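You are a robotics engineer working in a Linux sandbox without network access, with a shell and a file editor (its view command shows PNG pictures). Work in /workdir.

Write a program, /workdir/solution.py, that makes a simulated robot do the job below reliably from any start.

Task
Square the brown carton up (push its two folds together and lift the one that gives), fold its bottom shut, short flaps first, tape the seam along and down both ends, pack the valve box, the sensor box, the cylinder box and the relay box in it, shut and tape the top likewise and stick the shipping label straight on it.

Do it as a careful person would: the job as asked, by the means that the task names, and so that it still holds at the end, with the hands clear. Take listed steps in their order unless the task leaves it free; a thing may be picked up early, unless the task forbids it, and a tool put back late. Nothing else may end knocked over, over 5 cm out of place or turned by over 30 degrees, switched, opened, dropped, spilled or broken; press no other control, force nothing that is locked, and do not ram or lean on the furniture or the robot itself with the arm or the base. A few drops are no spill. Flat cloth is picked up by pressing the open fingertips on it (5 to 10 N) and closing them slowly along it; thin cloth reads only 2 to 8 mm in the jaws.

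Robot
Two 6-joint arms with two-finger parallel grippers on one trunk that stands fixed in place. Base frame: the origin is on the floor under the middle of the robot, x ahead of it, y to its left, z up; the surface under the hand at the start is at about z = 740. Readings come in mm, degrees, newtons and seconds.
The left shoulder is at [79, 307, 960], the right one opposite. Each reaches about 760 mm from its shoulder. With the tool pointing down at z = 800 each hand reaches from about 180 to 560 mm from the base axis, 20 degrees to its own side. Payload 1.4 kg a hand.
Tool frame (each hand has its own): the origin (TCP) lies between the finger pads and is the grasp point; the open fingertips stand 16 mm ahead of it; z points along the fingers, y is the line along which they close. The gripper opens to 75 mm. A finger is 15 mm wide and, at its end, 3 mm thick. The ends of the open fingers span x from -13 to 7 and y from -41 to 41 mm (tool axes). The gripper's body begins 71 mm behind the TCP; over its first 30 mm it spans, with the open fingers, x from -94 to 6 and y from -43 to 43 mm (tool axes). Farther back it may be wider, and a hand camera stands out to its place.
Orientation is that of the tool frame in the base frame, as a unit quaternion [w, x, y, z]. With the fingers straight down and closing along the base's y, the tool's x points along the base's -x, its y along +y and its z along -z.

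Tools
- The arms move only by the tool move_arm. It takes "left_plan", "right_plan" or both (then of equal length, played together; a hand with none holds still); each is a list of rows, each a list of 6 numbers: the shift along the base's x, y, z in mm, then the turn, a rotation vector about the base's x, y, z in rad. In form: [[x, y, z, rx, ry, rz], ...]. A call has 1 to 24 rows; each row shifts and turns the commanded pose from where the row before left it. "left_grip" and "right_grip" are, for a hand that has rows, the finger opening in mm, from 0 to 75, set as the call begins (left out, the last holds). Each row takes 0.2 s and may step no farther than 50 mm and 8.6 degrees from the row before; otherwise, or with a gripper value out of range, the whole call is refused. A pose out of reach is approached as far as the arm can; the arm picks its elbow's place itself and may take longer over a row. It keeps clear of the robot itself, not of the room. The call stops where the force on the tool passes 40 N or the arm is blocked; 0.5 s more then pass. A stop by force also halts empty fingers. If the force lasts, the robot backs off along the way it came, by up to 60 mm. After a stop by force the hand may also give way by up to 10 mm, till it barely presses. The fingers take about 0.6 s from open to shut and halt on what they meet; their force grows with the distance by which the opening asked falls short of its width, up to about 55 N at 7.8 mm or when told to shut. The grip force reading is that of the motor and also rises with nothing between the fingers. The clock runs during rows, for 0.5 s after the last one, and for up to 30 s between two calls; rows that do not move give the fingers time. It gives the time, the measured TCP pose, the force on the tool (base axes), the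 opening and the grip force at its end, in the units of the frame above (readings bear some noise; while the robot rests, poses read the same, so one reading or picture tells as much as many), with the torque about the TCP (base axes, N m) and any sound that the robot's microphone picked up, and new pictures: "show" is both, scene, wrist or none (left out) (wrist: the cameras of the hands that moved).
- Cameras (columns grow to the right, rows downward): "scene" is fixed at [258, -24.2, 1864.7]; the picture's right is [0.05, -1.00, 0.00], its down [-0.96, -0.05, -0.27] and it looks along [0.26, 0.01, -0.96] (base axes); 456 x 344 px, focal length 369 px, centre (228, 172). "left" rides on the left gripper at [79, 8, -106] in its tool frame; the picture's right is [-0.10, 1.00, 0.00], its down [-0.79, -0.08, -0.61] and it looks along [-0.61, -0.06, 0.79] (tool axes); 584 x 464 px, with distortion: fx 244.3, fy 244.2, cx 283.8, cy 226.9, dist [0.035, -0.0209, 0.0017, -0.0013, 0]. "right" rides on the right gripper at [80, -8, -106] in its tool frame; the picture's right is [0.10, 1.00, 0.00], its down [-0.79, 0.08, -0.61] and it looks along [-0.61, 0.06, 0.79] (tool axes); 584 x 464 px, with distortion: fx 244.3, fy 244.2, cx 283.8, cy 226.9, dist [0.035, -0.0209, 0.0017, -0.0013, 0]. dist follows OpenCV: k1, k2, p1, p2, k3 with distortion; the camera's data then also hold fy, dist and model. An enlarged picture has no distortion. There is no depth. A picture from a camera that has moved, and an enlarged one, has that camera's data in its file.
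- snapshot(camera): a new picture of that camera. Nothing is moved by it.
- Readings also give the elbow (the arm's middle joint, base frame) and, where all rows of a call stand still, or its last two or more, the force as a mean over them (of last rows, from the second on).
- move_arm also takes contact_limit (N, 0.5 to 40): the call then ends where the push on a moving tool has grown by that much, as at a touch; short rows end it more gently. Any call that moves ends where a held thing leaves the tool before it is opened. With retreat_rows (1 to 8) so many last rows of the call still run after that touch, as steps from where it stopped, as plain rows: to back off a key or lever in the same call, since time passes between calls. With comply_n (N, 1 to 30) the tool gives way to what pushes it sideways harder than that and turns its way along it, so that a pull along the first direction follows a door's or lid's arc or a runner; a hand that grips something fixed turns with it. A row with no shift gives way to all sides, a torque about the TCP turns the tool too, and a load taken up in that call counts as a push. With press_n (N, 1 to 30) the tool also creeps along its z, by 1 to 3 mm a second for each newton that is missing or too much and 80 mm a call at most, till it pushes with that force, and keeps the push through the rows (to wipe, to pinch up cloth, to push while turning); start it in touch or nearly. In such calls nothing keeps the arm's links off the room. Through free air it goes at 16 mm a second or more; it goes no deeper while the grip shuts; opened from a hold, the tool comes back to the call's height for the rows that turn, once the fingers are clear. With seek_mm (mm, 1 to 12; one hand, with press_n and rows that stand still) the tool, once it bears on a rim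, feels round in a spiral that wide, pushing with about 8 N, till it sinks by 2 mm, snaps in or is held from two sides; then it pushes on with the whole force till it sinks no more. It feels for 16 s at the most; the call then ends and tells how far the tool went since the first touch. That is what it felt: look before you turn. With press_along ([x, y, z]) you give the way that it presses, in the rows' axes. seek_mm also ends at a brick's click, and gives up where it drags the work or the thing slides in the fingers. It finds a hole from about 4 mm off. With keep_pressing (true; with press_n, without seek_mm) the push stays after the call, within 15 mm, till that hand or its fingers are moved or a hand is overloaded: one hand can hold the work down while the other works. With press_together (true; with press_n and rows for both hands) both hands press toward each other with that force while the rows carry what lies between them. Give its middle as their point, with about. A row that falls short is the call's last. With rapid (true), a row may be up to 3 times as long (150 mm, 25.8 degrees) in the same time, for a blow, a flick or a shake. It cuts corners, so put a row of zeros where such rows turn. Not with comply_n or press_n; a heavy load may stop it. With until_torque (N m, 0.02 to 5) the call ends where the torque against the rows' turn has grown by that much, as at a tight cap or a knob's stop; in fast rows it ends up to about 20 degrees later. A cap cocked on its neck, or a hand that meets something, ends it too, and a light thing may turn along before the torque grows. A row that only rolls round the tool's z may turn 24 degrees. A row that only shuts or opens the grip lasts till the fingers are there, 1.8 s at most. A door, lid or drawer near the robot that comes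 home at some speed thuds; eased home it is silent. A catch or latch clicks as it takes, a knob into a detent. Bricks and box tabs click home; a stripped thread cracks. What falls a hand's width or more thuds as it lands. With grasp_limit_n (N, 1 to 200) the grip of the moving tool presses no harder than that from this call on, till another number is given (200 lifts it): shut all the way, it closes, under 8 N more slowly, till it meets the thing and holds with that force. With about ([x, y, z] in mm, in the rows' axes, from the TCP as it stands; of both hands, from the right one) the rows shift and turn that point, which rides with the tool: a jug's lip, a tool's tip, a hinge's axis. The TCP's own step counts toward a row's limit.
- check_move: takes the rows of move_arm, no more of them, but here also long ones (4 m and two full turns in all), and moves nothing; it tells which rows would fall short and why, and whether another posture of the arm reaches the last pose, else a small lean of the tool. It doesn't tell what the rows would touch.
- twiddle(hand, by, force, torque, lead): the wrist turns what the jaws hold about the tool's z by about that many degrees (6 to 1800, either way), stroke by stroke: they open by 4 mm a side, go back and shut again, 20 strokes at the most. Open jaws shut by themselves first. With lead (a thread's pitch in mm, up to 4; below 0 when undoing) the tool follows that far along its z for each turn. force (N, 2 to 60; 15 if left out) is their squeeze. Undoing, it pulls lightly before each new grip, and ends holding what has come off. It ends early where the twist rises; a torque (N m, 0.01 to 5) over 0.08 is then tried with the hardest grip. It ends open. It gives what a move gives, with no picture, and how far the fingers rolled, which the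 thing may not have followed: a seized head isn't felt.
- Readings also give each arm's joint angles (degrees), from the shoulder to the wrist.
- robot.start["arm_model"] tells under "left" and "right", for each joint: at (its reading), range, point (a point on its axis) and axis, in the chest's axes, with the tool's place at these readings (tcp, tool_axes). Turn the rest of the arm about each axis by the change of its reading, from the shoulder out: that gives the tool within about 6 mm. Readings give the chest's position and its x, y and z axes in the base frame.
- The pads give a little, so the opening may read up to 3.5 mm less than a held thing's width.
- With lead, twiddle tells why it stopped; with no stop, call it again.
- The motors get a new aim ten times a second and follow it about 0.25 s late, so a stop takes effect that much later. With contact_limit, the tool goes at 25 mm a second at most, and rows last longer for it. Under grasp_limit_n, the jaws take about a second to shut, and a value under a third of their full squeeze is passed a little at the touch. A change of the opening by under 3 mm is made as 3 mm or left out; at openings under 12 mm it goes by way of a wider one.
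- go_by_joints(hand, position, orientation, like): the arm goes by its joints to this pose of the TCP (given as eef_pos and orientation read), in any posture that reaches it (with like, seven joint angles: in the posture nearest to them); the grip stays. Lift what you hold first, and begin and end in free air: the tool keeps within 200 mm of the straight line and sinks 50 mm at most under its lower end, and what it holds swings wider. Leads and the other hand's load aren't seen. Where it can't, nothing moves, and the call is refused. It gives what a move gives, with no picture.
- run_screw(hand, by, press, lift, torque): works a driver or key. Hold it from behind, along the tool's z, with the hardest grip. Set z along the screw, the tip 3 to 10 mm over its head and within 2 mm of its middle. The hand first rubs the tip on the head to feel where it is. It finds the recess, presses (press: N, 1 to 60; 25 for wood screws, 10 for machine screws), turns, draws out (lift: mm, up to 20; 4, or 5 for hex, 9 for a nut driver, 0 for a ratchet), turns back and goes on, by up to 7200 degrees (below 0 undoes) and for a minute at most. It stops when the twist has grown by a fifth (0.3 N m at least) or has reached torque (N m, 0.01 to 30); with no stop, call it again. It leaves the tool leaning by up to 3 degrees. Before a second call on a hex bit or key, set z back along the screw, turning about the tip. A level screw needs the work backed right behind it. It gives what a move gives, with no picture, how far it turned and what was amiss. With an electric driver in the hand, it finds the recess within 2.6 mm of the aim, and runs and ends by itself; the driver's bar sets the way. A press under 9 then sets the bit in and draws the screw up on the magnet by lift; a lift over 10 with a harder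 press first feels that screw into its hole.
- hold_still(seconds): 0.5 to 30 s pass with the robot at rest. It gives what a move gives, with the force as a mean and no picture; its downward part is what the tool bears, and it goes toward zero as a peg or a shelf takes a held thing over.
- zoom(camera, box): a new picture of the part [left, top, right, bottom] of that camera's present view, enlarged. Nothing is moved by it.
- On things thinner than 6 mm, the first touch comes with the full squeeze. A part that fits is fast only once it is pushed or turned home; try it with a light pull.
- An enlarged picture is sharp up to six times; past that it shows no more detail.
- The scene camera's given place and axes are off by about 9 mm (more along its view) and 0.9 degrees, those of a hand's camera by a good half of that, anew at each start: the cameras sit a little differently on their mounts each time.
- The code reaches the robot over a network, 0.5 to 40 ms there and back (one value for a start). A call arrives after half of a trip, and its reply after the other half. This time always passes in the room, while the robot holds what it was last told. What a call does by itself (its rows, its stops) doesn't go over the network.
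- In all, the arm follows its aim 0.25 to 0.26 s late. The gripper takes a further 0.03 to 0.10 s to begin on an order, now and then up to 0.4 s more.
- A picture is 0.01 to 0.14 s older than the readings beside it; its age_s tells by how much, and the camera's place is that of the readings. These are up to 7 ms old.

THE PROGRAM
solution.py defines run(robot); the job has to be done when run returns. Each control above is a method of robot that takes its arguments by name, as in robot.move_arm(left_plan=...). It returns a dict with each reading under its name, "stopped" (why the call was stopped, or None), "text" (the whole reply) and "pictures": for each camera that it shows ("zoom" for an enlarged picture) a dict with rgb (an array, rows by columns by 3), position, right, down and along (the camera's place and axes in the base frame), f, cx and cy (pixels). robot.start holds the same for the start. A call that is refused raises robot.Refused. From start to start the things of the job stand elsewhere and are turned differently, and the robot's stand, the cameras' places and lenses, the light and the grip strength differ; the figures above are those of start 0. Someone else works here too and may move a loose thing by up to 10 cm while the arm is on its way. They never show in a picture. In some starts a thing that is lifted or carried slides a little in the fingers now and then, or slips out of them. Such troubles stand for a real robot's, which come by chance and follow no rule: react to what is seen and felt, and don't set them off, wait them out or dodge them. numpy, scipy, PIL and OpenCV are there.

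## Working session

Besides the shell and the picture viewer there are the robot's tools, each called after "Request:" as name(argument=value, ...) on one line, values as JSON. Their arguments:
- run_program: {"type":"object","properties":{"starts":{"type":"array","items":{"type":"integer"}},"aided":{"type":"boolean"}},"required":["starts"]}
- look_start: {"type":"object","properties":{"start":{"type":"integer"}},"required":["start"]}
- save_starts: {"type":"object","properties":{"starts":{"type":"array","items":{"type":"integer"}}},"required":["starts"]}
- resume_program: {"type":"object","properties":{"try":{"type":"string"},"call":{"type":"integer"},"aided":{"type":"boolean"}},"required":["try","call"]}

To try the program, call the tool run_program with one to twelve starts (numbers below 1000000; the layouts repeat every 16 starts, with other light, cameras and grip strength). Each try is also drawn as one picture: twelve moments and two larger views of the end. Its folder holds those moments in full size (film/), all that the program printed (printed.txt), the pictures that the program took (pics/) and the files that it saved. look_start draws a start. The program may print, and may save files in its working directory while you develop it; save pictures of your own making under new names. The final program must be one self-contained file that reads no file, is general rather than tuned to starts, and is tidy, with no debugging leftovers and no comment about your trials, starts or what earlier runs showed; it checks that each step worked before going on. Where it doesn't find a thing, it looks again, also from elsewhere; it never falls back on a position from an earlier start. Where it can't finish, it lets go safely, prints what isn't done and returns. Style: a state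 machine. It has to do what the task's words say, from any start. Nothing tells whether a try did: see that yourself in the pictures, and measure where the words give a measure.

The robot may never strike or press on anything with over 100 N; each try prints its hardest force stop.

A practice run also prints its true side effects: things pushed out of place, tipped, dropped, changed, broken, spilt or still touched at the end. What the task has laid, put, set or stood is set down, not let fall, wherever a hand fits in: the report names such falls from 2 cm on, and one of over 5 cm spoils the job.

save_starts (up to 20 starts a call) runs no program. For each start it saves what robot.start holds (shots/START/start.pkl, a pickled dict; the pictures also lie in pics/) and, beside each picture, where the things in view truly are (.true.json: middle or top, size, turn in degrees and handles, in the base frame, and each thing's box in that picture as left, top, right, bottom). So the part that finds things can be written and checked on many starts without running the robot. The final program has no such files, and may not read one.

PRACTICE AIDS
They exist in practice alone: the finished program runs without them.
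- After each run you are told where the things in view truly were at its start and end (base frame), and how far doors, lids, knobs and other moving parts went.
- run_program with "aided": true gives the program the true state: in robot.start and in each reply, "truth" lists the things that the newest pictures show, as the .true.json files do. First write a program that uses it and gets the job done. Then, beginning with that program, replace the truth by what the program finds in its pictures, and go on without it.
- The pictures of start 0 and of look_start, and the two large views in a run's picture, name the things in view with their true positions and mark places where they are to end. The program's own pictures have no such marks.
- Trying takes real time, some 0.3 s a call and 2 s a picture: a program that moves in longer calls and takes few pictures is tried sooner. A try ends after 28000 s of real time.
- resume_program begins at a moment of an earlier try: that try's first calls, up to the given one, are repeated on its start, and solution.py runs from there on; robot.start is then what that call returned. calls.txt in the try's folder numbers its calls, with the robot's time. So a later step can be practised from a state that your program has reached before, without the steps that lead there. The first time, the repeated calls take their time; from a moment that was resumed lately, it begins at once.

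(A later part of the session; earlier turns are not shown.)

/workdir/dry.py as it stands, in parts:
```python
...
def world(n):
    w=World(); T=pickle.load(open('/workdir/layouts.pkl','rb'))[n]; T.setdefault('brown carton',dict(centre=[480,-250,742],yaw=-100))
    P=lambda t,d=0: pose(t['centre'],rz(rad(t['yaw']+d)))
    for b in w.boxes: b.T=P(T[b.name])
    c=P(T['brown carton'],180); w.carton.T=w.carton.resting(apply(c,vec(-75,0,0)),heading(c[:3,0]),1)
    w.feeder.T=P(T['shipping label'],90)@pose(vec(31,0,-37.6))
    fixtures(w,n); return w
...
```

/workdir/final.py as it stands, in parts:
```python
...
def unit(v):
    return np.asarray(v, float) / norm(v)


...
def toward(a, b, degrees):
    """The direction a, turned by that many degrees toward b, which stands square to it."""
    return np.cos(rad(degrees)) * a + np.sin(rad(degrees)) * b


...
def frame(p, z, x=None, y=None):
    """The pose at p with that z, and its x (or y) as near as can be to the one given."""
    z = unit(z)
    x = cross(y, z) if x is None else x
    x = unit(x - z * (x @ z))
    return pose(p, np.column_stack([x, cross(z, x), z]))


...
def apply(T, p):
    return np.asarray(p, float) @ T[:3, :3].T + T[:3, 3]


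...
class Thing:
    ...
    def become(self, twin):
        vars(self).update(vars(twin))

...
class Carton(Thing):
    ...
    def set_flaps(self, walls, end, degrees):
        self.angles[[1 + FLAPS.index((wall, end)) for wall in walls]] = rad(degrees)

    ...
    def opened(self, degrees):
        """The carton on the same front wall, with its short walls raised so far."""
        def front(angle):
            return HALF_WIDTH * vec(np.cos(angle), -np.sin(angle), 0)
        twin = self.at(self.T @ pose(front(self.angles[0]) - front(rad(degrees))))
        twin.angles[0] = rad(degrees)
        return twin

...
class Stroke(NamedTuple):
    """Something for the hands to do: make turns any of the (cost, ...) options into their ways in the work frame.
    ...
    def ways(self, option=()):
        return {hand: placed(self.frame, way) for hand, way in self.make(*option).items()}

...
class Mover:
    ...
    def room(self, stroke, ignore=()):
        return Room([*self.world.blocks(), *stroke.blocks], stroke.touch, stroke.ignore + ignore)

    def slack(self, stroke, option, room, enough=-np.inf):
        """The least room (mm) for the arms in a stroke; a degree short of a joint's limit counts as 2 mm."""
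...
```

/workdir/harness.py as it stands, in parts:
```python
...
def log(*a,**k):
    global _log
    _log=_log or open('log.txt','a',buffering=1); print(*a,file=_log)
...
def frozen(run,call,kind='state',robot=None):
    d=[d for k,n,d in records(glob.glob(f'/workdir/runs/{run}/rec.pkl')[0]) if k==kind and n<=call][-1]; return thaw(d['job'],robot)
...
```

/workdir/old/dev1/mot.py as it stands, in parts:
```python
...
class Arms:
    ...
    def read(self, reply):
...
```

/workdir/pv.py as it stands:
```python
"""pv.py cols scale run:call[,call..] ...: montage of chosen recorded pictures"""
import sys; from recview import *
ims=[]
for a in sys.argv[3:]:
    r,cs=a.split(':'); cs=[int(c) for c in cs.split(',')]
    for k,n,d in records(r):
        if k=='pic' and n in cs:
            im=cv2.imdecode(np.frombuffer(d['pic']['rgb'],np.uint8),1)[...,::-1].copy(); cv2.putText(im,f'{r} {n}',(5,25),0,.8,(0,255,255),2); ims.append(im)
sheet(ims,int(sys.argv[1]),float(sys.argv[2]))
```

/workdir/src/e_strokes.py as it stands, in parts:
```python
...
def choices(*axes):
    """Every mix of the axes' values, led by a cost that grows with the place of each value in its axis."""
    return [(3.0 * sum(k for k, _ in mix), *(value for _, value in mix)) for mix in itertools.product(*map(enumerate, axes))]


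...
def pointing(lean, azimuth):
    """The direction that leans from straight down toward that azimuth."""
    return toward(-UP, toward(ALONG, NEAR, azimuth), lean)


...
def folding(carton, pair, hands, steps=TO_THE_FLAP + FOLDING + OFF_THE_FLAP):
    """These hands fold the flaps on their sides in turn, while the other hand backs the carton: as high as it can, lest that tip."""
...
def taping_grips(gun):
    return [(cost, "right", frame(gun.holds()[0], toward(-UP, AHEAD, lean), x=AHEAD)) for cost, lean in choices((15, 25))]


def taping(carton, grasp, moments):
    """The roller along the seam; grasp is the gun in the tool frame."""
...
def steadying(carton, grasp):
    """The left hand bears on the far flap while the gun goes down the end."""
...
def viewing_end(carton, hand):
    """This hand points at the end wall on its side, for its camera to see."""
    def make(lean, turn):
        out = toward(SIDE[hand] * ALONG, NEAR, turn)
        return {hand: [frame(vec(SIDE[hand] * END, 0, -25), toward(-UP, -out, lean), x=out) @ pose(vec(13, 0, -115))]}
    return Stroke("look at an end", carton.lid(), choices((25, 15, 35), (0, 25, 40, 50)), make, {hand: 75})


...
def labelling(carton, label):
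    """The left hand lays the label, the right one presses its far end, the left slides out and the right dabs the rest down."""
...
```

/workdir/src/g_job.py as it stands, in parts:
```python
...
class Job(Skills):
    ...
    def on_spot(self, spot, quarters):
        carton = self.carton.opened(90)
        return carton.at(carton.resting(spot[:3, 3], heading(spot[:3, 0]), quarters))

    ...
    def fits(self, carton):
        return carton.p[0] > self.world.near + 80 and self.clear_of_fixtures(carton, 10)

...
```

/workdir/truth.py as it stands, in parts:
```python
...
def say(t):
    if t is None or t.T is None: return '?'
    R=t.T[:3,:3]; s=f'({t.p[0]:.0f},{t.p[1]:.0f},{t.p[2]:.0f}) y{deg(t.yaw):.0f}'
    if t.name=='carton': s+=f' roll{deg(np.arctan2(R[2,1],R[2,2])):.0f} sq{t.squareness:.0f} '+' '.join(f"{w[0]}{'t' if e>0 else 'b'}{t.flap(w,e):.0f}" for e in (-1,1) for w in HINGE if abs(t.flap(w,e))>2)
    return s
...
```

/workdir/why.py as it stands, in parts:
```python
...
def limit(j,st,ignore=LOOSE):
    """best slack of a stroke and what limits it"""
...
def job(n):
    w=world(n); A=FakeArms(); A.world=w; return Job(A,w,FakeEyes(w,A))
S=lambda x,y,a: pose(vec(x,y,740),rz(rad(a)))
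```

View /workdir/runs/084_start4/film.png

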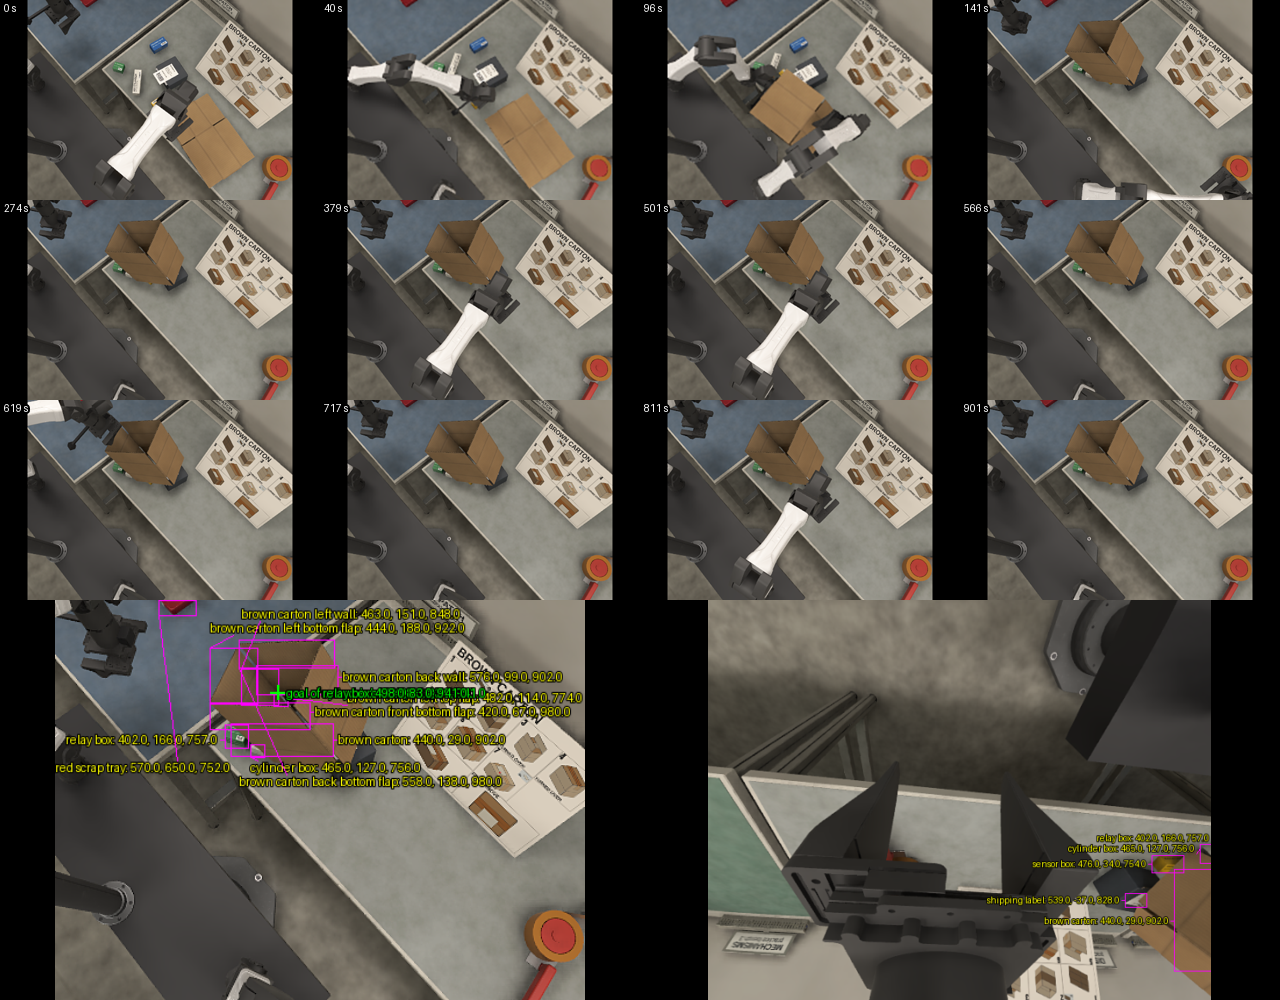

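```bash
cd /workdir; ./lg 084_start4 52 67 | cut -c1-200; echo; ./lg 084_start7 | grep -A22 '== .* tape t' | grep -v 'reconsider\|refuted\|search' | cut -c1-210 | tail -12;  ./lg 084_start7 | grep -B14 -m1 '== .* check_tape t' | cut -c1-210
```

```text
 [54] look l cpu0.5 carton (378,-209,818) y102 roll90 sq92 lb2 err [-1.6 -3 -0.3] [-0.2 0.3 -0.2] 291/318;
 [55] stand t112 L lag[0 -2 1] F[0 0 0] g43.7 
 [56] grip t113 L lag[-2 1 -11] F[0 0 -3] g2.9 | (378,-208,819) y102 roll90 sq91 bb-12
 [58] stand t119 L lag[-12 17 -72] F[2 -2 -5] g2.6 | (436,-155,923) y118 roll168 sq90 bb-8
 [59] grip t120 L lag[-10 19 -67] F[1 -1 -6] g33.3 | (448,-126,910) y106 roll161 sq87 bb-2
 [60] stand t122 L lag[3 3 3] F[1 -1 -1] g33.8 | (447,-111,888) y108 roll150 sq87 
 [61] park t125 L lag[0 1 0] F[0 1 -2] g33.8 | (508,64,902) y117 roll-180 sq90 
 search carton 0.35 (492,14,867) y168 roll180 sq92 lb2
 reconsider carton 0.08 (419,-157,867) y118 roll-180 sq92 lb2 -> (492,14,867) y168 roll180 sq92 lb2 
 refuted carton 153/343 sensor box 0/16
 search carton 0.27 None
 search sensor box -0.06 None
 refuted feeder 29/126 valve box 0/52 cylinder box 1/46
 search feeder 0.14 None
 search valve box 0.25 None
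 search cylinder box 0.22 None
 [62] look cpu12.3 carton (492,14,867) y168 roll180 sq92 lb2 MISSING err [-16.1 -49.9 -35.2] [18.1 23.6 49.6] 0/0;
 [63] find t139 R lag[0 0 1] F[0 0 1] g0.0 
 [64] find t140 R lag[1 1 0] F[0 0 0] g74.4 
 search carton 0.24 None
 reconsider carton 0.44 same 
 refuted carton 147/339 sensor box 0/16
 search carton 0.24 None
 search sensor box -0.07 None
 refuted feeder 69/155 valve box 0/52 cylinder box 1/46
 search feeder 0.11 None
 search valve box 0.25 None
 search cylinder box 0.29 None
 [67] look r cpu29.2 carton (492,14,867) y168 roll180 sq92 lb2 MISSING err [-16.4 -49.8 -35.2] [18.1 23.6 49.6] 0/0;

 [179] tape t262 R lag[-2 5 3] F[1 1 -8] g21.8 roller goal[-70 0 13] true[-72 0 12] | (461,-152,866) y132 roll-180 sq87 lb99 rb96 fb91 bb90
 [180] !move_arm: heard: rip
 [180] tape t263 R lag[-3 7 2] F[0 1 -7] g21.8 roller goal[-38 -2 13] true[-42 -2 12] 
 [181] !move_arm: heard: rip
 [181] tape t264 R lag[-4 8 1] F[0 1 -7] g21.8 roller goal[-12 -2 12] true[-19 0 12] 
 [182] tape t266 L lag[0 -1 1] F[0 0 0] g29.7 | (461,-152,866) y132 roll-180 sq87 lb99 rb96 fb90 bb90
 [183] tape t269 L lag[2 0 0] F[0 0 1] g29.7 
 [184] !move_arm: heard: rip
 [184] tape t273 R lag[2 -1 2] F[0 0 -7] g21.8 roller goal[0 0 12] true[1 -2 13] | (461,-152,866) y132 roll180 sq87 lb99 rb96 fb90 bb90
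 [187] look r cpu0.6 carton (458,-154,867) y132 roll180 sq87 lb93 rb97 fb91 bb89 err [-2.9 -1.9 1] [0.2 0.1 -0.5] 239/267; tape gun (401,-89,1055) y-48 err [-1.7 -4.7 1.8] [0.8 0.8 -0.2] 193/202;
 [188] !move_arm: heard: rip
 [188] tape t275 R lag[1 5 1] F[-2 1 -5] g21.8 roller goal[25 0 13] true[22 4 13] 
 [189] tape t277 R lag[2 7 1] F[0 1 -6] g21.8 roller goal[60 -3 13] true[55 2 13] 
 [190] !move_arm: heard: rip
 [190] tape t278 R lag[2 10 0] F[1 1 -7] g21.8 roller goal[94 -5 13] true[80 0 9] | (454,-149,870) y132 roll179 sq87 lb99 rb96 fb90 bb90
 [191] approach t281 L lag[-1 0 -1] F[0 -1 0] g29.7 | (454,-149,870) y132 roll178 sq87 lb99 rb96 fb90 bb90
 [194] look l cpu0.6 carton (453,-155,868) y132 roll180 sq86 lb93 rb97 fb91 bb89 ft3 bt-3 err [-1.2 -5.9 -1.4] [0.9 2.5 -0.4] 347/378; tape gun (343,-22,1053) y-50 err [-2.3 -4.1 2.4] [0.6 0.6 -0.2] 157/186;
 [195] tape t284 L lag[-2 -2 3] F[0 -1 -17] g29.2 | (454,-150,869) y132 roll179 sq87 lb99 rb96 fb90 bb90 ft3
 [196] !move_arm: heard: rip
 [196] tape t287 R lag[5 -2 10] F[0 0 1] g21.8 roller goal[134 -7 -10] true[136 -9 -25] 
 [197] tape t289 R lag[-1 19 -4] F[2 -2 1] g21.8 roller goal[126 0 -66] true[126 4 -67] | (475,-148,869) y141 roll179 sq87 lb99 rb96 fb90 bb90 ft3
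 [198] !move_arm: heard: snap
 [198] tape t292 R lag[3 -1 3] F[0 0 0] g21.8 roller goal[171 0 -50] true[197 -29 -59] | (499,-141,868) y152 roll180 sq87 lb99 rb96 fb90 bb90 ft3
 [199] tape t294 L lag[-1 -1 4] F[0 -1 0] g29.7 | (498,-142,866) y152 roll-180 sq87 lb99 rb96 fb90 bb90 ft3
 [200] tape t297 L lag[0 0 -1] F[0 0 0] g29.7 
 [201] tape t298 R lag[3 -2 0] F[1 0 1] g21.8 roller goal[196 0 45] true[222 -43 41] | (498,-142,866) y152 roll-180 sq87 lb99 rb97 fb90 bb90 ft3 bt-3
== [201] check_tape t298 wall256 pics45
```

```bash
cd /workdir; cat why.py; cat > /tmp/t.py <<'E'
from harness import *
import re
def at(run,state,nth=0):
    n=int(re.findall(r'== \[(\d+)\] %s '%state,open(f'runs/{run}/log.txt').read())[nth]); return frozen(run,n)
for run in ('084_start5','084_start7','084_start8','084_start10','084_start0'):
    j=at(run,'check_tape'); j.gun.hand=None; j.gun.T=j.taken_from[j.gun]
    for h in SIDE:
        s=viewing_end(j.carton,h); room=j.mover.room(s)
        print(run,h,say(j.carton)[:25],[round(j.mover.slack(s,o[1:],room)) for o in s.options], deg(ik(h,s.ways(s.options[0][1:])[h][0].pose)[0]).round())
E
./py /tmp/t.py
```

```text
from dry import *
def limit(j,st,ignore=LOOSE):
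    """best slack of a stroke and what limits it"""
    room=j.mover.room(st,ignore); b=-1e9; bo=None
    for _,*o in st.options:
        s=j.mover.slack(st,o,room,b)
        if s>b: b,bo=s,o
    W=st.ways(bo); c=[]
    for k in range(max(map(len,W.values()))):
        both=[]
        for h,w in W.items():
            q,m=ik(h,w[min(k,len(w)-1)].pose); c.append((2*deg(m),f'{h[0]}{k}:J{np.minimum(q-Q_LOW,Q_HIGH-q).argmin()+1 if np.minimum(q-Q_LOW,Q_HIGH-q).min()<=m+1e-6 else "reach"}'))
            B=st.balls(h,q); both.append(B); g=block_gaps(room.poses,room.halves,B); g[room.touched,:18]=np.inf; i,n=np.unravel_index(g.argmin(),g.shape); c.append((g.min(),f'{h[0]}{k}:b{n}-{room.names[i]}'))
        both+=list(st.rest)
        if len(both)==2:
            a,d=both; g=norm(a[:,None,:3]-d[None,:,:3],axis=2)-a[:,None,3]-d[None,:,3]-10; i,n=np.unravel_index(g.argmin(),g.shape); c.append((g.min(),f'{k}:b{i}-b{n}'))
    return f'{b:.0f}({min(c)[1]})'
def job(n):
    w=world(n); A=FakeArms(); A.world=w; return Job(A,w,FakeEyes(w,A))
S=lambda x,y,a: pose(vec(x,y,740),rz(rad(a)))
084_start5 left (456,-140,867) y130 roll1 [53, 49, 42, 32, 23, 18, 8, -32, 70, 68, 56, 51] [47. 19. 81. 55. 89. -3.]
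084_start5 right (456,-140,867) y130 roll1 [-117, -82, -72, -43, -90, -76, -70, -66, -144, -89, -76, -33] [   1.   62.   14.  120.   71. -132.]
084_start7 left (453,-155,868) y132 roll1 [48, 42, 33, 20, 14, 5, -42, -56, 69, 63, 52, 41] [50. 22. 76. 57. 91.  2.]
084_start7 right (453,-155,868) y132 roll1 [-125, -87, -72, -66, -96, -76, -70, -66, -155, -100, -77, -46] [  -1.   63.   14.  120.   72. -135.]
084_start8 left (437,-153,867) y127 roll1 [52, 48, 41, 32, 20, 15, 5, -35, 70, 67, 56, 50] [49. 20. 80. 55. 88. -4.]
084_start8 right (437,-153,867) y127 roll1 [-102, -82, -56, -30, -86, -77, -71, -45, -129, -89, -56, 8] [  -1.   62.   14.  120.   71. -132.]
084_start10 left (451,-153,866) y130 roll1 [55, 50, 41, 28, 25, 18, 8, -32, 70, 67, 56, 48] [51. 18. 83. 54. 91.  1.]
084_start10 right (451,-153,866) y130 roll1 [-105, -84, -67, -36, -87, -78, -72, -49, -132, -92, -70, 0] [  -1.   62.   14.  121.   71. -134.]
084_start0 left (444,-156,867) y130 roll- [55, 49, 41, 27, 24, 17, 7, -33, 68, 68, 56, 48] [51. 17. 83. 55. 91.  1.]
084_start0 right (444,-156,867) y130 roll- [-99, -84, -55, -31, -87, -78, -59, -43, -126, -91, -58, 5] [  -1.   62.   14.  121.   71. -133.]
```

```bash
cd /workdir; cat > /tmp/t.py <<'E'
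from why import *
j=job(7); j.carton.become(j.carton.opened(90)); j.carton.set_flaps(HINGE,BOTTOM,90)
cam=frame(vec(80,0,-106),vec(-.61,0,.79),x=LEFTWARD)
for h in SIDE:
 for turn in (30,50,70,90):
  for lean in (0,15):
    r=[]
    for q in (2,0):
      j.carton.set_flaps(HINGE,TOP,0 if q else 90)
      for x,y,a in ((420,-190,122),(480,-140,136),(450,-150,128),(420,-150,136)):
        c=j.on_spot(S(x,y,a),q); j.carton.T=c.T
        T=frame(vec(SIDE[h]*(END+85),20,5),pointing(lean,-90),x=toward(SIDE[h]*ALONG,NEAR,turn))
        st=Stroke('',c.lid(),choices(),lambda:{h:[T]},{h:75}); r.append(limit(j,st,tuple(BOXES)).replace('carton ',''))
    p=vec(SIDE[h]*END,0,-22); C=T@cam; v=apply(inv(C),p); d=unit(C[:3,3]-p)
    print(h,turn,lean,'inc%.0f'%deg(np.arcsin(abs(d[0]))),'px',(244*v[:2]/v[2]),min(r,key=lambda s:float(s.split('(')[0])))
E
./py /tmp/t.py
```

```text
left 30 0 inc47 px [-30.  57.] 20(l0:J4)
left 30 15 inc47 px [-36.  51.] 12(l0:J4)
left 50 0 inc41 px [-65.  46.] 23(l0:J4)
left 50 15 inc42 px [-69.  38.] 16(l0:J4)
left 70 0 inc34 px [-97.  27.] 27(l0:J4)
left 70 15 inc35 px [-100.   16.] 21(l0:J4)
left 90 0 inc27 px [-125.   -3.] 32(l0:J4)
left 90 15 inc27 px [-126.  -16.] 26(l0:J4)
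right 30 0 inc47 px [30. 57.] -83(r0:Jreach)
right 30 15 inc47 px [36. 51.] -33(r0:Jreach)
right 50 0 inc41 px [65. 46.] -97(r0:Jreach)
right 50 15 inc42 px [69. 38.] -55(r0:Jreach)
right 70 0 inc34 px [97. 27.] -110(r0:Jreach)
right 70 15 inc35 px [100.  16.] -69(r0:Jreach)
right 90 0 inc27 px [125.  -3.] -122(r0:Jreach)
right 90 15 inc27 px [126. -16.] -81(r0:Jreach)
```

```bash
cd /workdir; cat > /tmp/t.py <<'E'
from why import *
j=job(7); j.carton.become(j.carton.opened(90)); j.carton.set_flaps(HINGE,BOTTOM,90)
cam=frame(vec(80,0,-106),vec(-.61,0,.79),x=LEFTWARD)
for turn,lean,near,out in itertools.product((0,20,40),(20,35),(20,60,100),(55,80)):
    R=[]
    for h in SIDE:
     r=[]
     for q in (2,0):
      j.carton.set_flaps(HINGE,TOP,0 if q else 90)
      for x,y,a in ((420,-190,122),(480,-140,136),(450,-150,128),(420,-150,136)):
        c=j.on_spot(S(x,y,a),q); j.carton.T=c.T
        T=frame(vec(SIDE[h]*(END+out),near,5),pointing(lean,-90),x=toward(SIDE[h]*ALONG,NEAR,turn))
        st=Stroke('',c.lid(),choices(),lambda:{h:[T]},{h:75}); r.append(limit(j,st,tuple(BOXES)).replace('carton ',''))
     R.append(min(r,key=lambda s:float(s.split('(')[0])))
    p=vec(SIDE[h]*END,0,-22); C=T@cam; v=apply(inv(C),p); d=unit(C[:3,3]-p)
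    if R[1][0]!='-': print(turn,lean,near,out,'inc%.0f'%deg(np.arcsin(abs(d[0]))),'px',(244*v[:2]/v[2]),R)
E
./py /tmp/t.py
```

```text
20 20 20 55 inc42 px [11. 29.] ['-49(l0:J4)', '10(r0:J6)']
20 20 20 80 inc47 px [20. 49.] ['4(l0:J4)', '5(r0:J6)']
20 20 60 55 inc38 px [-31.  28.] ['-62(l0:J4)', '2(r0:J6)']
20 35 20 55 inc43 px [19. 25.] ['-67(l0:J4)', '5(r0:J6)']
40 20 20 55 inc38 px [34. 23.] ['-38(l0:J4)', '12(r0:b3-right wall)']
40 20 20 80 inc44 px [51. 41.] ['8(l0:J4)', '12(r0:Jreach)']
40 20 60 55 inc33 px [-3. 32.] ['-60(l0:J4)', '12(r0:b3-right wall)']
40 20 60 80 inc38 px [14. 47.] ['-31(l0:J4)', '30(r0:Jreach)']
40 20 100 55 inc29 px [-33.  39.] ['-68(l0:J4)', '32(r0:J6)']
40 20 100 80 inc34 px [-17.  52.] ['-45(l0:J4)', '28(r0:J6)']
40 35 20 55 inc39 px [40. 19.] ['-68(l0:J4)', '11(r0:b3-right wall)']
40 35 20 80 inc45 px [54. 37.] ['-39(l0:J4)', '27(r0:b5-right wall)']
40 35 60 55 inc34 px [ 4. 17.] ['-82(l0:J4)', '12(r0:b3-right wall)']
40 35 60 80 inc39 px [19. 33.] ['-58(l0:J4)', '27(r0:J6)']
40 35 100 55 inc29 px [-23.  15.] ['-84(l0:J4)', '21(r0:J6)']
40 35 100 80 inc34 px [-9. 30.] ['-87(l0:J4)', '16(r0:J6)']
```

```bash
cd /workdir; cat >> harness.py <<'E'
def at(run,state,nth=0):
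    import re
    n=int(re.findall(r'== \[(\d+)\] %s '%state,open(f'/workdir/runs/{run}/log.txt').read())[nth]); return frozen(run,n)
E
cat > /tmp/t.py <<'E'
from harness import *
from why import limit,S
j=at('084_start0','stick_label',1); print(j.chosen, say(j.carton)); print(j.label.grasp)
j.label.T=j.arms.now('left')@j.label.grasp; print(say(j.label),j.label.T)
print(limit(j,labelling(j.carton,j.label)))
j=at('084_start0','stick_label',0); print(j.label.grasp); j.label.T=j.arms.now('left')@j.label.grasp;print(limit(j,labelling(j.carton,j.label)))
j=at('084_start6','survey',1); w=j.world; print(say(w.feeder),say(w.board),say(w.gun),w.near,w.left)
grasp=inv(taping_grips(j.gun)[0][2])
for x,y,a in ((430,-190,128),(420,-190,128),(410,-190,128),(430,-170,128),(430,-210,128)):
  for t in (-3,4):
    for q in (0,2):
        c=j.on_spot(S(x,y,a+t),q); c.set_flaps(SHORT,c.upper,94)
        print(x,y,a+t,q,j.fits(c),limit(j,taping(c,grasp,UP_AND_OVER+OVER_THE_EDGE+DOWN_THE_END+CUT+AWAY+OFF)),limit(j,steadying(c,grasp)),limit(j,folding(c,LONG,SIDE)))
import dry; w=dry.world(6); print(say(w.feeder),say(w.board),say(w.gun),w.near,w.left)
E
./py /tmp/t.py; ./py pv.py 2 1 084_start0:527,533 084_start11:$(grep -o '\[[0-9]*\] look l .* \(label\|feeder\) (' runs/084_start11/log.txt | grep -o '^\[[0-9]*' | tr -d '[' | head -2 | paste -sd,)
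```

```text
[15, -45, 1] (449,-160,792) y125 roll0 sq88 lb98 rb93 fb91 bb91 lt94 rt93 ft91 bt90
[[  1.   1.   0.  26.]
 [ -0.  -0.   1. -13.]
 [  1.  -1.   0.  47.]
 [  0.   0.   0.   1.]]
(628,-5,919) y2 [[  1.  -0.   0. 628.]
 [  0.   1.  -0.  -5.]
 [ -0.   0.   1. 919.]
 [  0.   0.   0.   1.]]
-39(l10:J6)
[[  1.   1.   0.  19.]
 [ -0.  -0.   1. -14.]
 [  1.  -1.   0.  43.]
 [  0.   0.   0.   1.]]
0(l10:J6)
(599,-88,777) y-0 (708,-395,740) y90 (468,-695,769) y10 235.0 230.0
430 -190 125 0 True 18(r13:b30-chest) 12(0:b0-b779) 11(l10:b30-card)
430 -190 125 2 True 55(r17:b32-mast) 12(0:b0-b779) 6(l0:Jreach)
430 -190 132 0 True 8(r13:b30-chest) 12(0:b0-b779) 15(l17:b0-feeder label)
430 -190 132 2 True 48(r17:b32-mast) 12(0:b0-b779) 11(l10:b30-card)
420 -190 125 0 True 9(r13:b30-chest) 12(0:b0-b779) 11(l10:b30-card)
420 -190 125 2 True 47(r17:b32-mast) 12(0:b0-b779) 9(l10:b30-card)
420 -190 132 0 True 1(r13:b30-chest) 12(0:b0-b779) 16(l8:Jreach)
420 -190 132 2 True 38(r17:b31-mast) 12(0:b0-b779) 11(l10:b30-card)
410 -190 125 0 True 2(r13:b30-chest) 12(0:b0-b779) 16(l0:Jreach)
410 -190 125 2 True 39(r17:b32-mast) 12(0:b0-b779) 11(l10:b30-card)
410 -190 132 0 True -3(r13:b30-chest) 12(0:b0-b779) 19(l8:Jreach)
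410 -190 132 2 True 27(r17:b31-mast) 12(0:b0-b779) 13(l8:Jreach)
430 -170 125 0 False 18(r13:b30-chest) 12(0:b0-b779) 11(l0:Jreach)
430 -170 125 2 True 54(r17:b33-mast) 12(0:b0-b779) 9(l10:b30-card)
430 -170 132 0 False 8(r13:b30-chest) 12(0:b0-b779) 12(l17:b0-feeder label)
430 -170 132 2 False 40(r17:b32-mast) 12(0:b0-b779) 11(l10:b30-card)
430 -210 125 0 True 18(r13:b30-chest) 12(0:b0-b779) 11(l0:Jreach)
430 -210 125 2 True 57(r17:b32-mast) 12(0:b0-b779) -48(l8:Jreach)
430 -210 132 0 True 8(r13:b30-chest) 12(0:b0-b779) 14(l0:Jreach)
430 -210 132 2 True 49(r17:b31-mast) 12(0:b0-b779) -31(l8:Jreach)
(596,-90,777) y0 (720,-400,740) y90 (469,-696,769) y10 240 220
```

View /workdir/v/a.png

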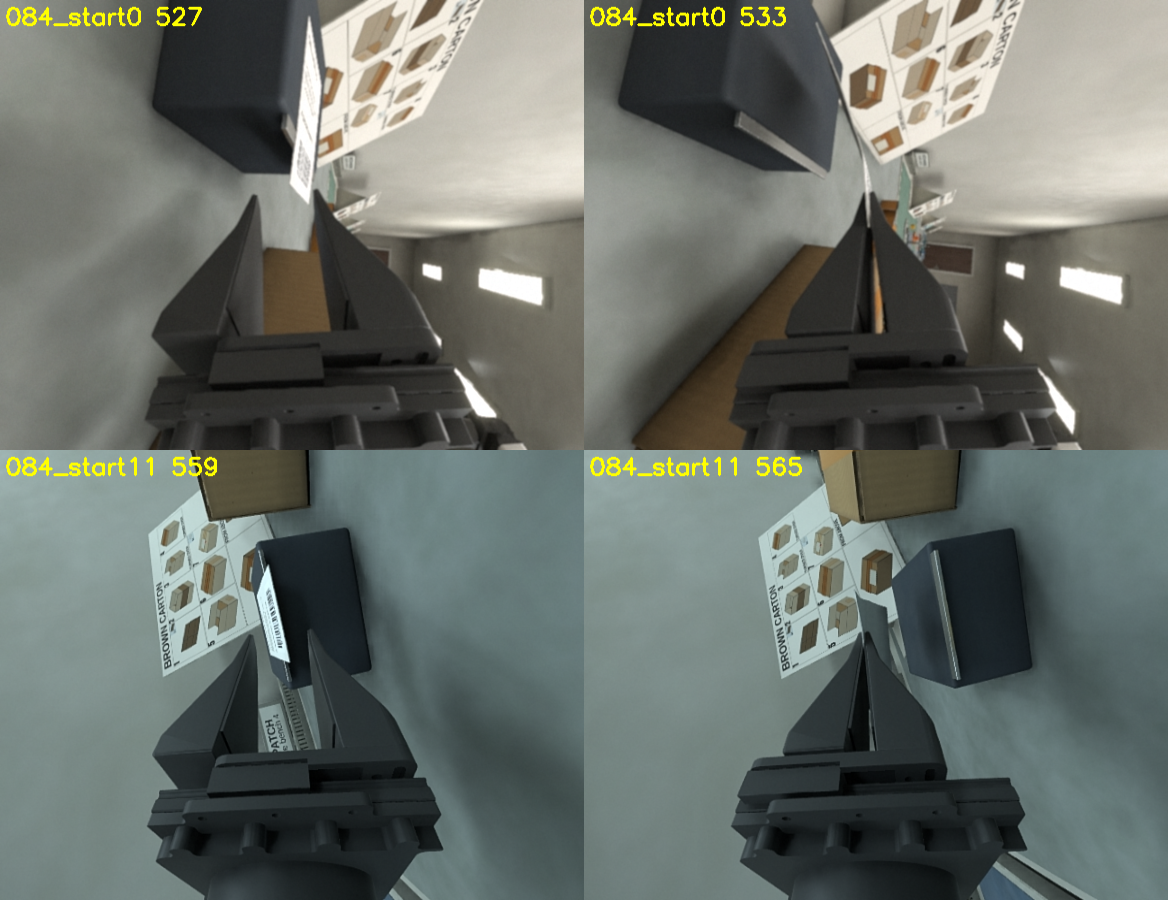

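```bash
cd /workdir; W=170 ./ctx 084_start5 24 0 1 | sed 's/ g0.0//g; s/push t[0-9]* //; s/roll-*1[78][0-9] sq87 lb[0-9]* rb[0-9]*//' | awk 'NR<6 || NR%3==0'; echo; W=190 ./ctx 084_start11 16 0 2 | sed 's/ g0.0//g; s/push t[0-9]* //; s/roll-*1[78][0-9] sq87 lb[0-9]* rb[0-9]*//'; echo; W=200 ./ctx 084_start11 8 0 1
```

```text
 [93] approach t151 R lag[-3 2 2] F[-1 0 1] g66.6 
 [96] look r cpu0.6 carton (437,-123,867) y117  fb-2 err [1.8 -4.8 0.4] [0.2 0 -0.2] 344/379;
 [97] crease t155 R lag[2 -2 -7] F[1 0 -4] g66.6 | (435,-118,866) y117 roll-180 sq88 lb99 rb129
 [98] grip t157 R lag[0 -1 -6] F[1 0 -3] g6.6 | (431,-116,867) y121 
 [99] crease t158 R lag[5 -6 -6] F[1 -1 -2] g6.6 | (438,-138,867) y127 
 [100] grip t159 R lag[5 -4 -4] F[1 -1 -1] g60.2 | (441,-146,866) y128 roll-180 sq88 lb98 rb133
 [102] approach t165 L lag[-2 -2 0] F[0 0 -1] R lag[4 -1 3] F[-1 -1 2] | (441,-151,866) y128 roll180 sq88 lb98 rb96
 [106] look lr cpu1.3 carton (443,-155,867) y128  err [1.9 -4.7 0.4] [0.1 0 -0.2] 402/402;
 [109] L lag[0 -2 9] F[-3 -2 0] R lag[-1 0 1] F[3 2 0] N3.5 got15 lever61 | (437,-152,868) y130  fb7 bb12
 [112] L lag[-7 -7 5] F[-4 -4 -3] R lag[1 2 2] F[3 3 0] N5.9 got29 lever59 | (433,-156,866) y129 roll180 sq88 lb98 rb96 fb9 bb20
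 [115] L lag[3 -2 10] F[-6 -3 -4] R lag[3 2 3] F[4 3 0] N9.4 got54 lever59 | (432,-155,866) y129 roll180 sq89 lb98 rb96 fb12 bb50
 [118] fold t179 L lag[1 2 -1] F[1 0 -1] R lag[0 0 3] F[-1 -1 2] | (449,-142,866) y130 roll180 sq89 lb98 rb95 bb42

 [117] crease t207 R lag[1 -2 1] F[0 0 1] g59.8 | (442,-151,866) y128 roll-180 sq88 lb99 rb98
== [117] fold_long_flaps t207 wall194 pics33
 [118] approach t213 L lag[-1 1 2] F[-1 1 0] R lag[0 -1 2] F[-1 -1 1] 
 [122] look lr cpu0.8 carton (441,-151,867) y128  err [-0.9 0.1 0.3] [0.3 0.1 0.1] 352/383;
 [123] approach t216 L lag[-3 0 4] F[0 0 -1] R lag[2 -3 3] F[-1 -2 3] 
 [124] fold t217 L lag[-2 0 7] F[-1 1 1] R lag[2 -2 3] F[-1 -1 3] 
 [125] L lag[-3 -1 10] F[-4 -2 0] R lag[-2 -2 2] F[1 1 3] N3.5 got13 lever61 | (440,-152,867) y128  fb6 bb8
 [126] L lag[-8 -6 7] F[-4 -3 -2] R lag[-1 -2 2] F[2 1 3] N3.8 got18 lever61 | (439,-153,867) y128 roll179 sq88 lb99 rb98 fb6 bb11
 [127] L lag[-9 -7 6] F[-5 -4 -2] R lag[0 -2 2] F[2 1 3] N4.9 got21 lever61 | (437,-154,866) y127 roll-180 sq89 lb99 rb98 fb8 bb13
 [128] L lag[-9 -6 5] F[-5 -4 -3] R lag[1 -2 2] F[3 2 2] N6.2 got25 lever61 | (436,-155,866) y126 roll-180 sq89 lb99 rb98 fb10 bb15
 [129] L lag[-6 -4 5] F[-6 -4 -3] R lag[1 -1 2] F[4 3 2] N7.4 got32 lever60 | (436,-155,866) y126 roll180 sq89 lb99 rb98 fb11 bb22
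 [130] L lag[-2 -2 5] F[-6 -3 -4] R lag[2 -1 2] F[4 2 2] N8.4 got42 lever62 | (436,-155,866) y126 roll-180 sq89 lb99 rb98 fb11 bb33
 [131] L lag[25 10 14] F[-4 0 -4] R lag[-1 -2 1] F[2 1 3] N9.0 got70 lever79 | (441,-151,866) y126 roll-180 sq89 lb99 rb98 fb7 bb71 bt5
 [132] L lag[27 -2 32] F[-1 1 -3] R lag[-2 -3 -1] F[-2 -2 2] N7.7 got104 lever76 | (466,-132,878) y127 roll-168 sq89 lb99 rb98 bb70 bt7
 [133] fold t225 L lag[2 2 -1] F[0 0 0] R lag[0 -2 0] F[-1 -2 3] 
 [134] fold t228 L lag[0 2 2] F[0 0 0] R lag[0 -3 -1] F[-1 -1 2] | (438,-154,866) y127 roll180 sq89 lb99 rb98 bb35
!! fold_long_flaps: a flap did not fold

 [7] look r cpu2.3 tape gun (418,-548,769) y10 err [-0.8 -1.8 0.2] [0 0 0.3] 177/214;
== [7] slide t12 wall30 pics4
 [8] approach t25 L lag[1 0 1] F[0 0 1] g75.0 R lag[0 -3 0] F[0 0 0] g75.0 
 search valve box 0.24 None
 reconsider valve box 0.34 same [42.5 22.5 18]
 refuted valve box 16/52
 search valve box 0.24 None
 [11] look l cpu1.2 valve box (247,-40,758) y92 MISSING err [-0.1 -0.3 0] [0 0 0.2] 0/0;
!! slide: the valve box is not where it was
```

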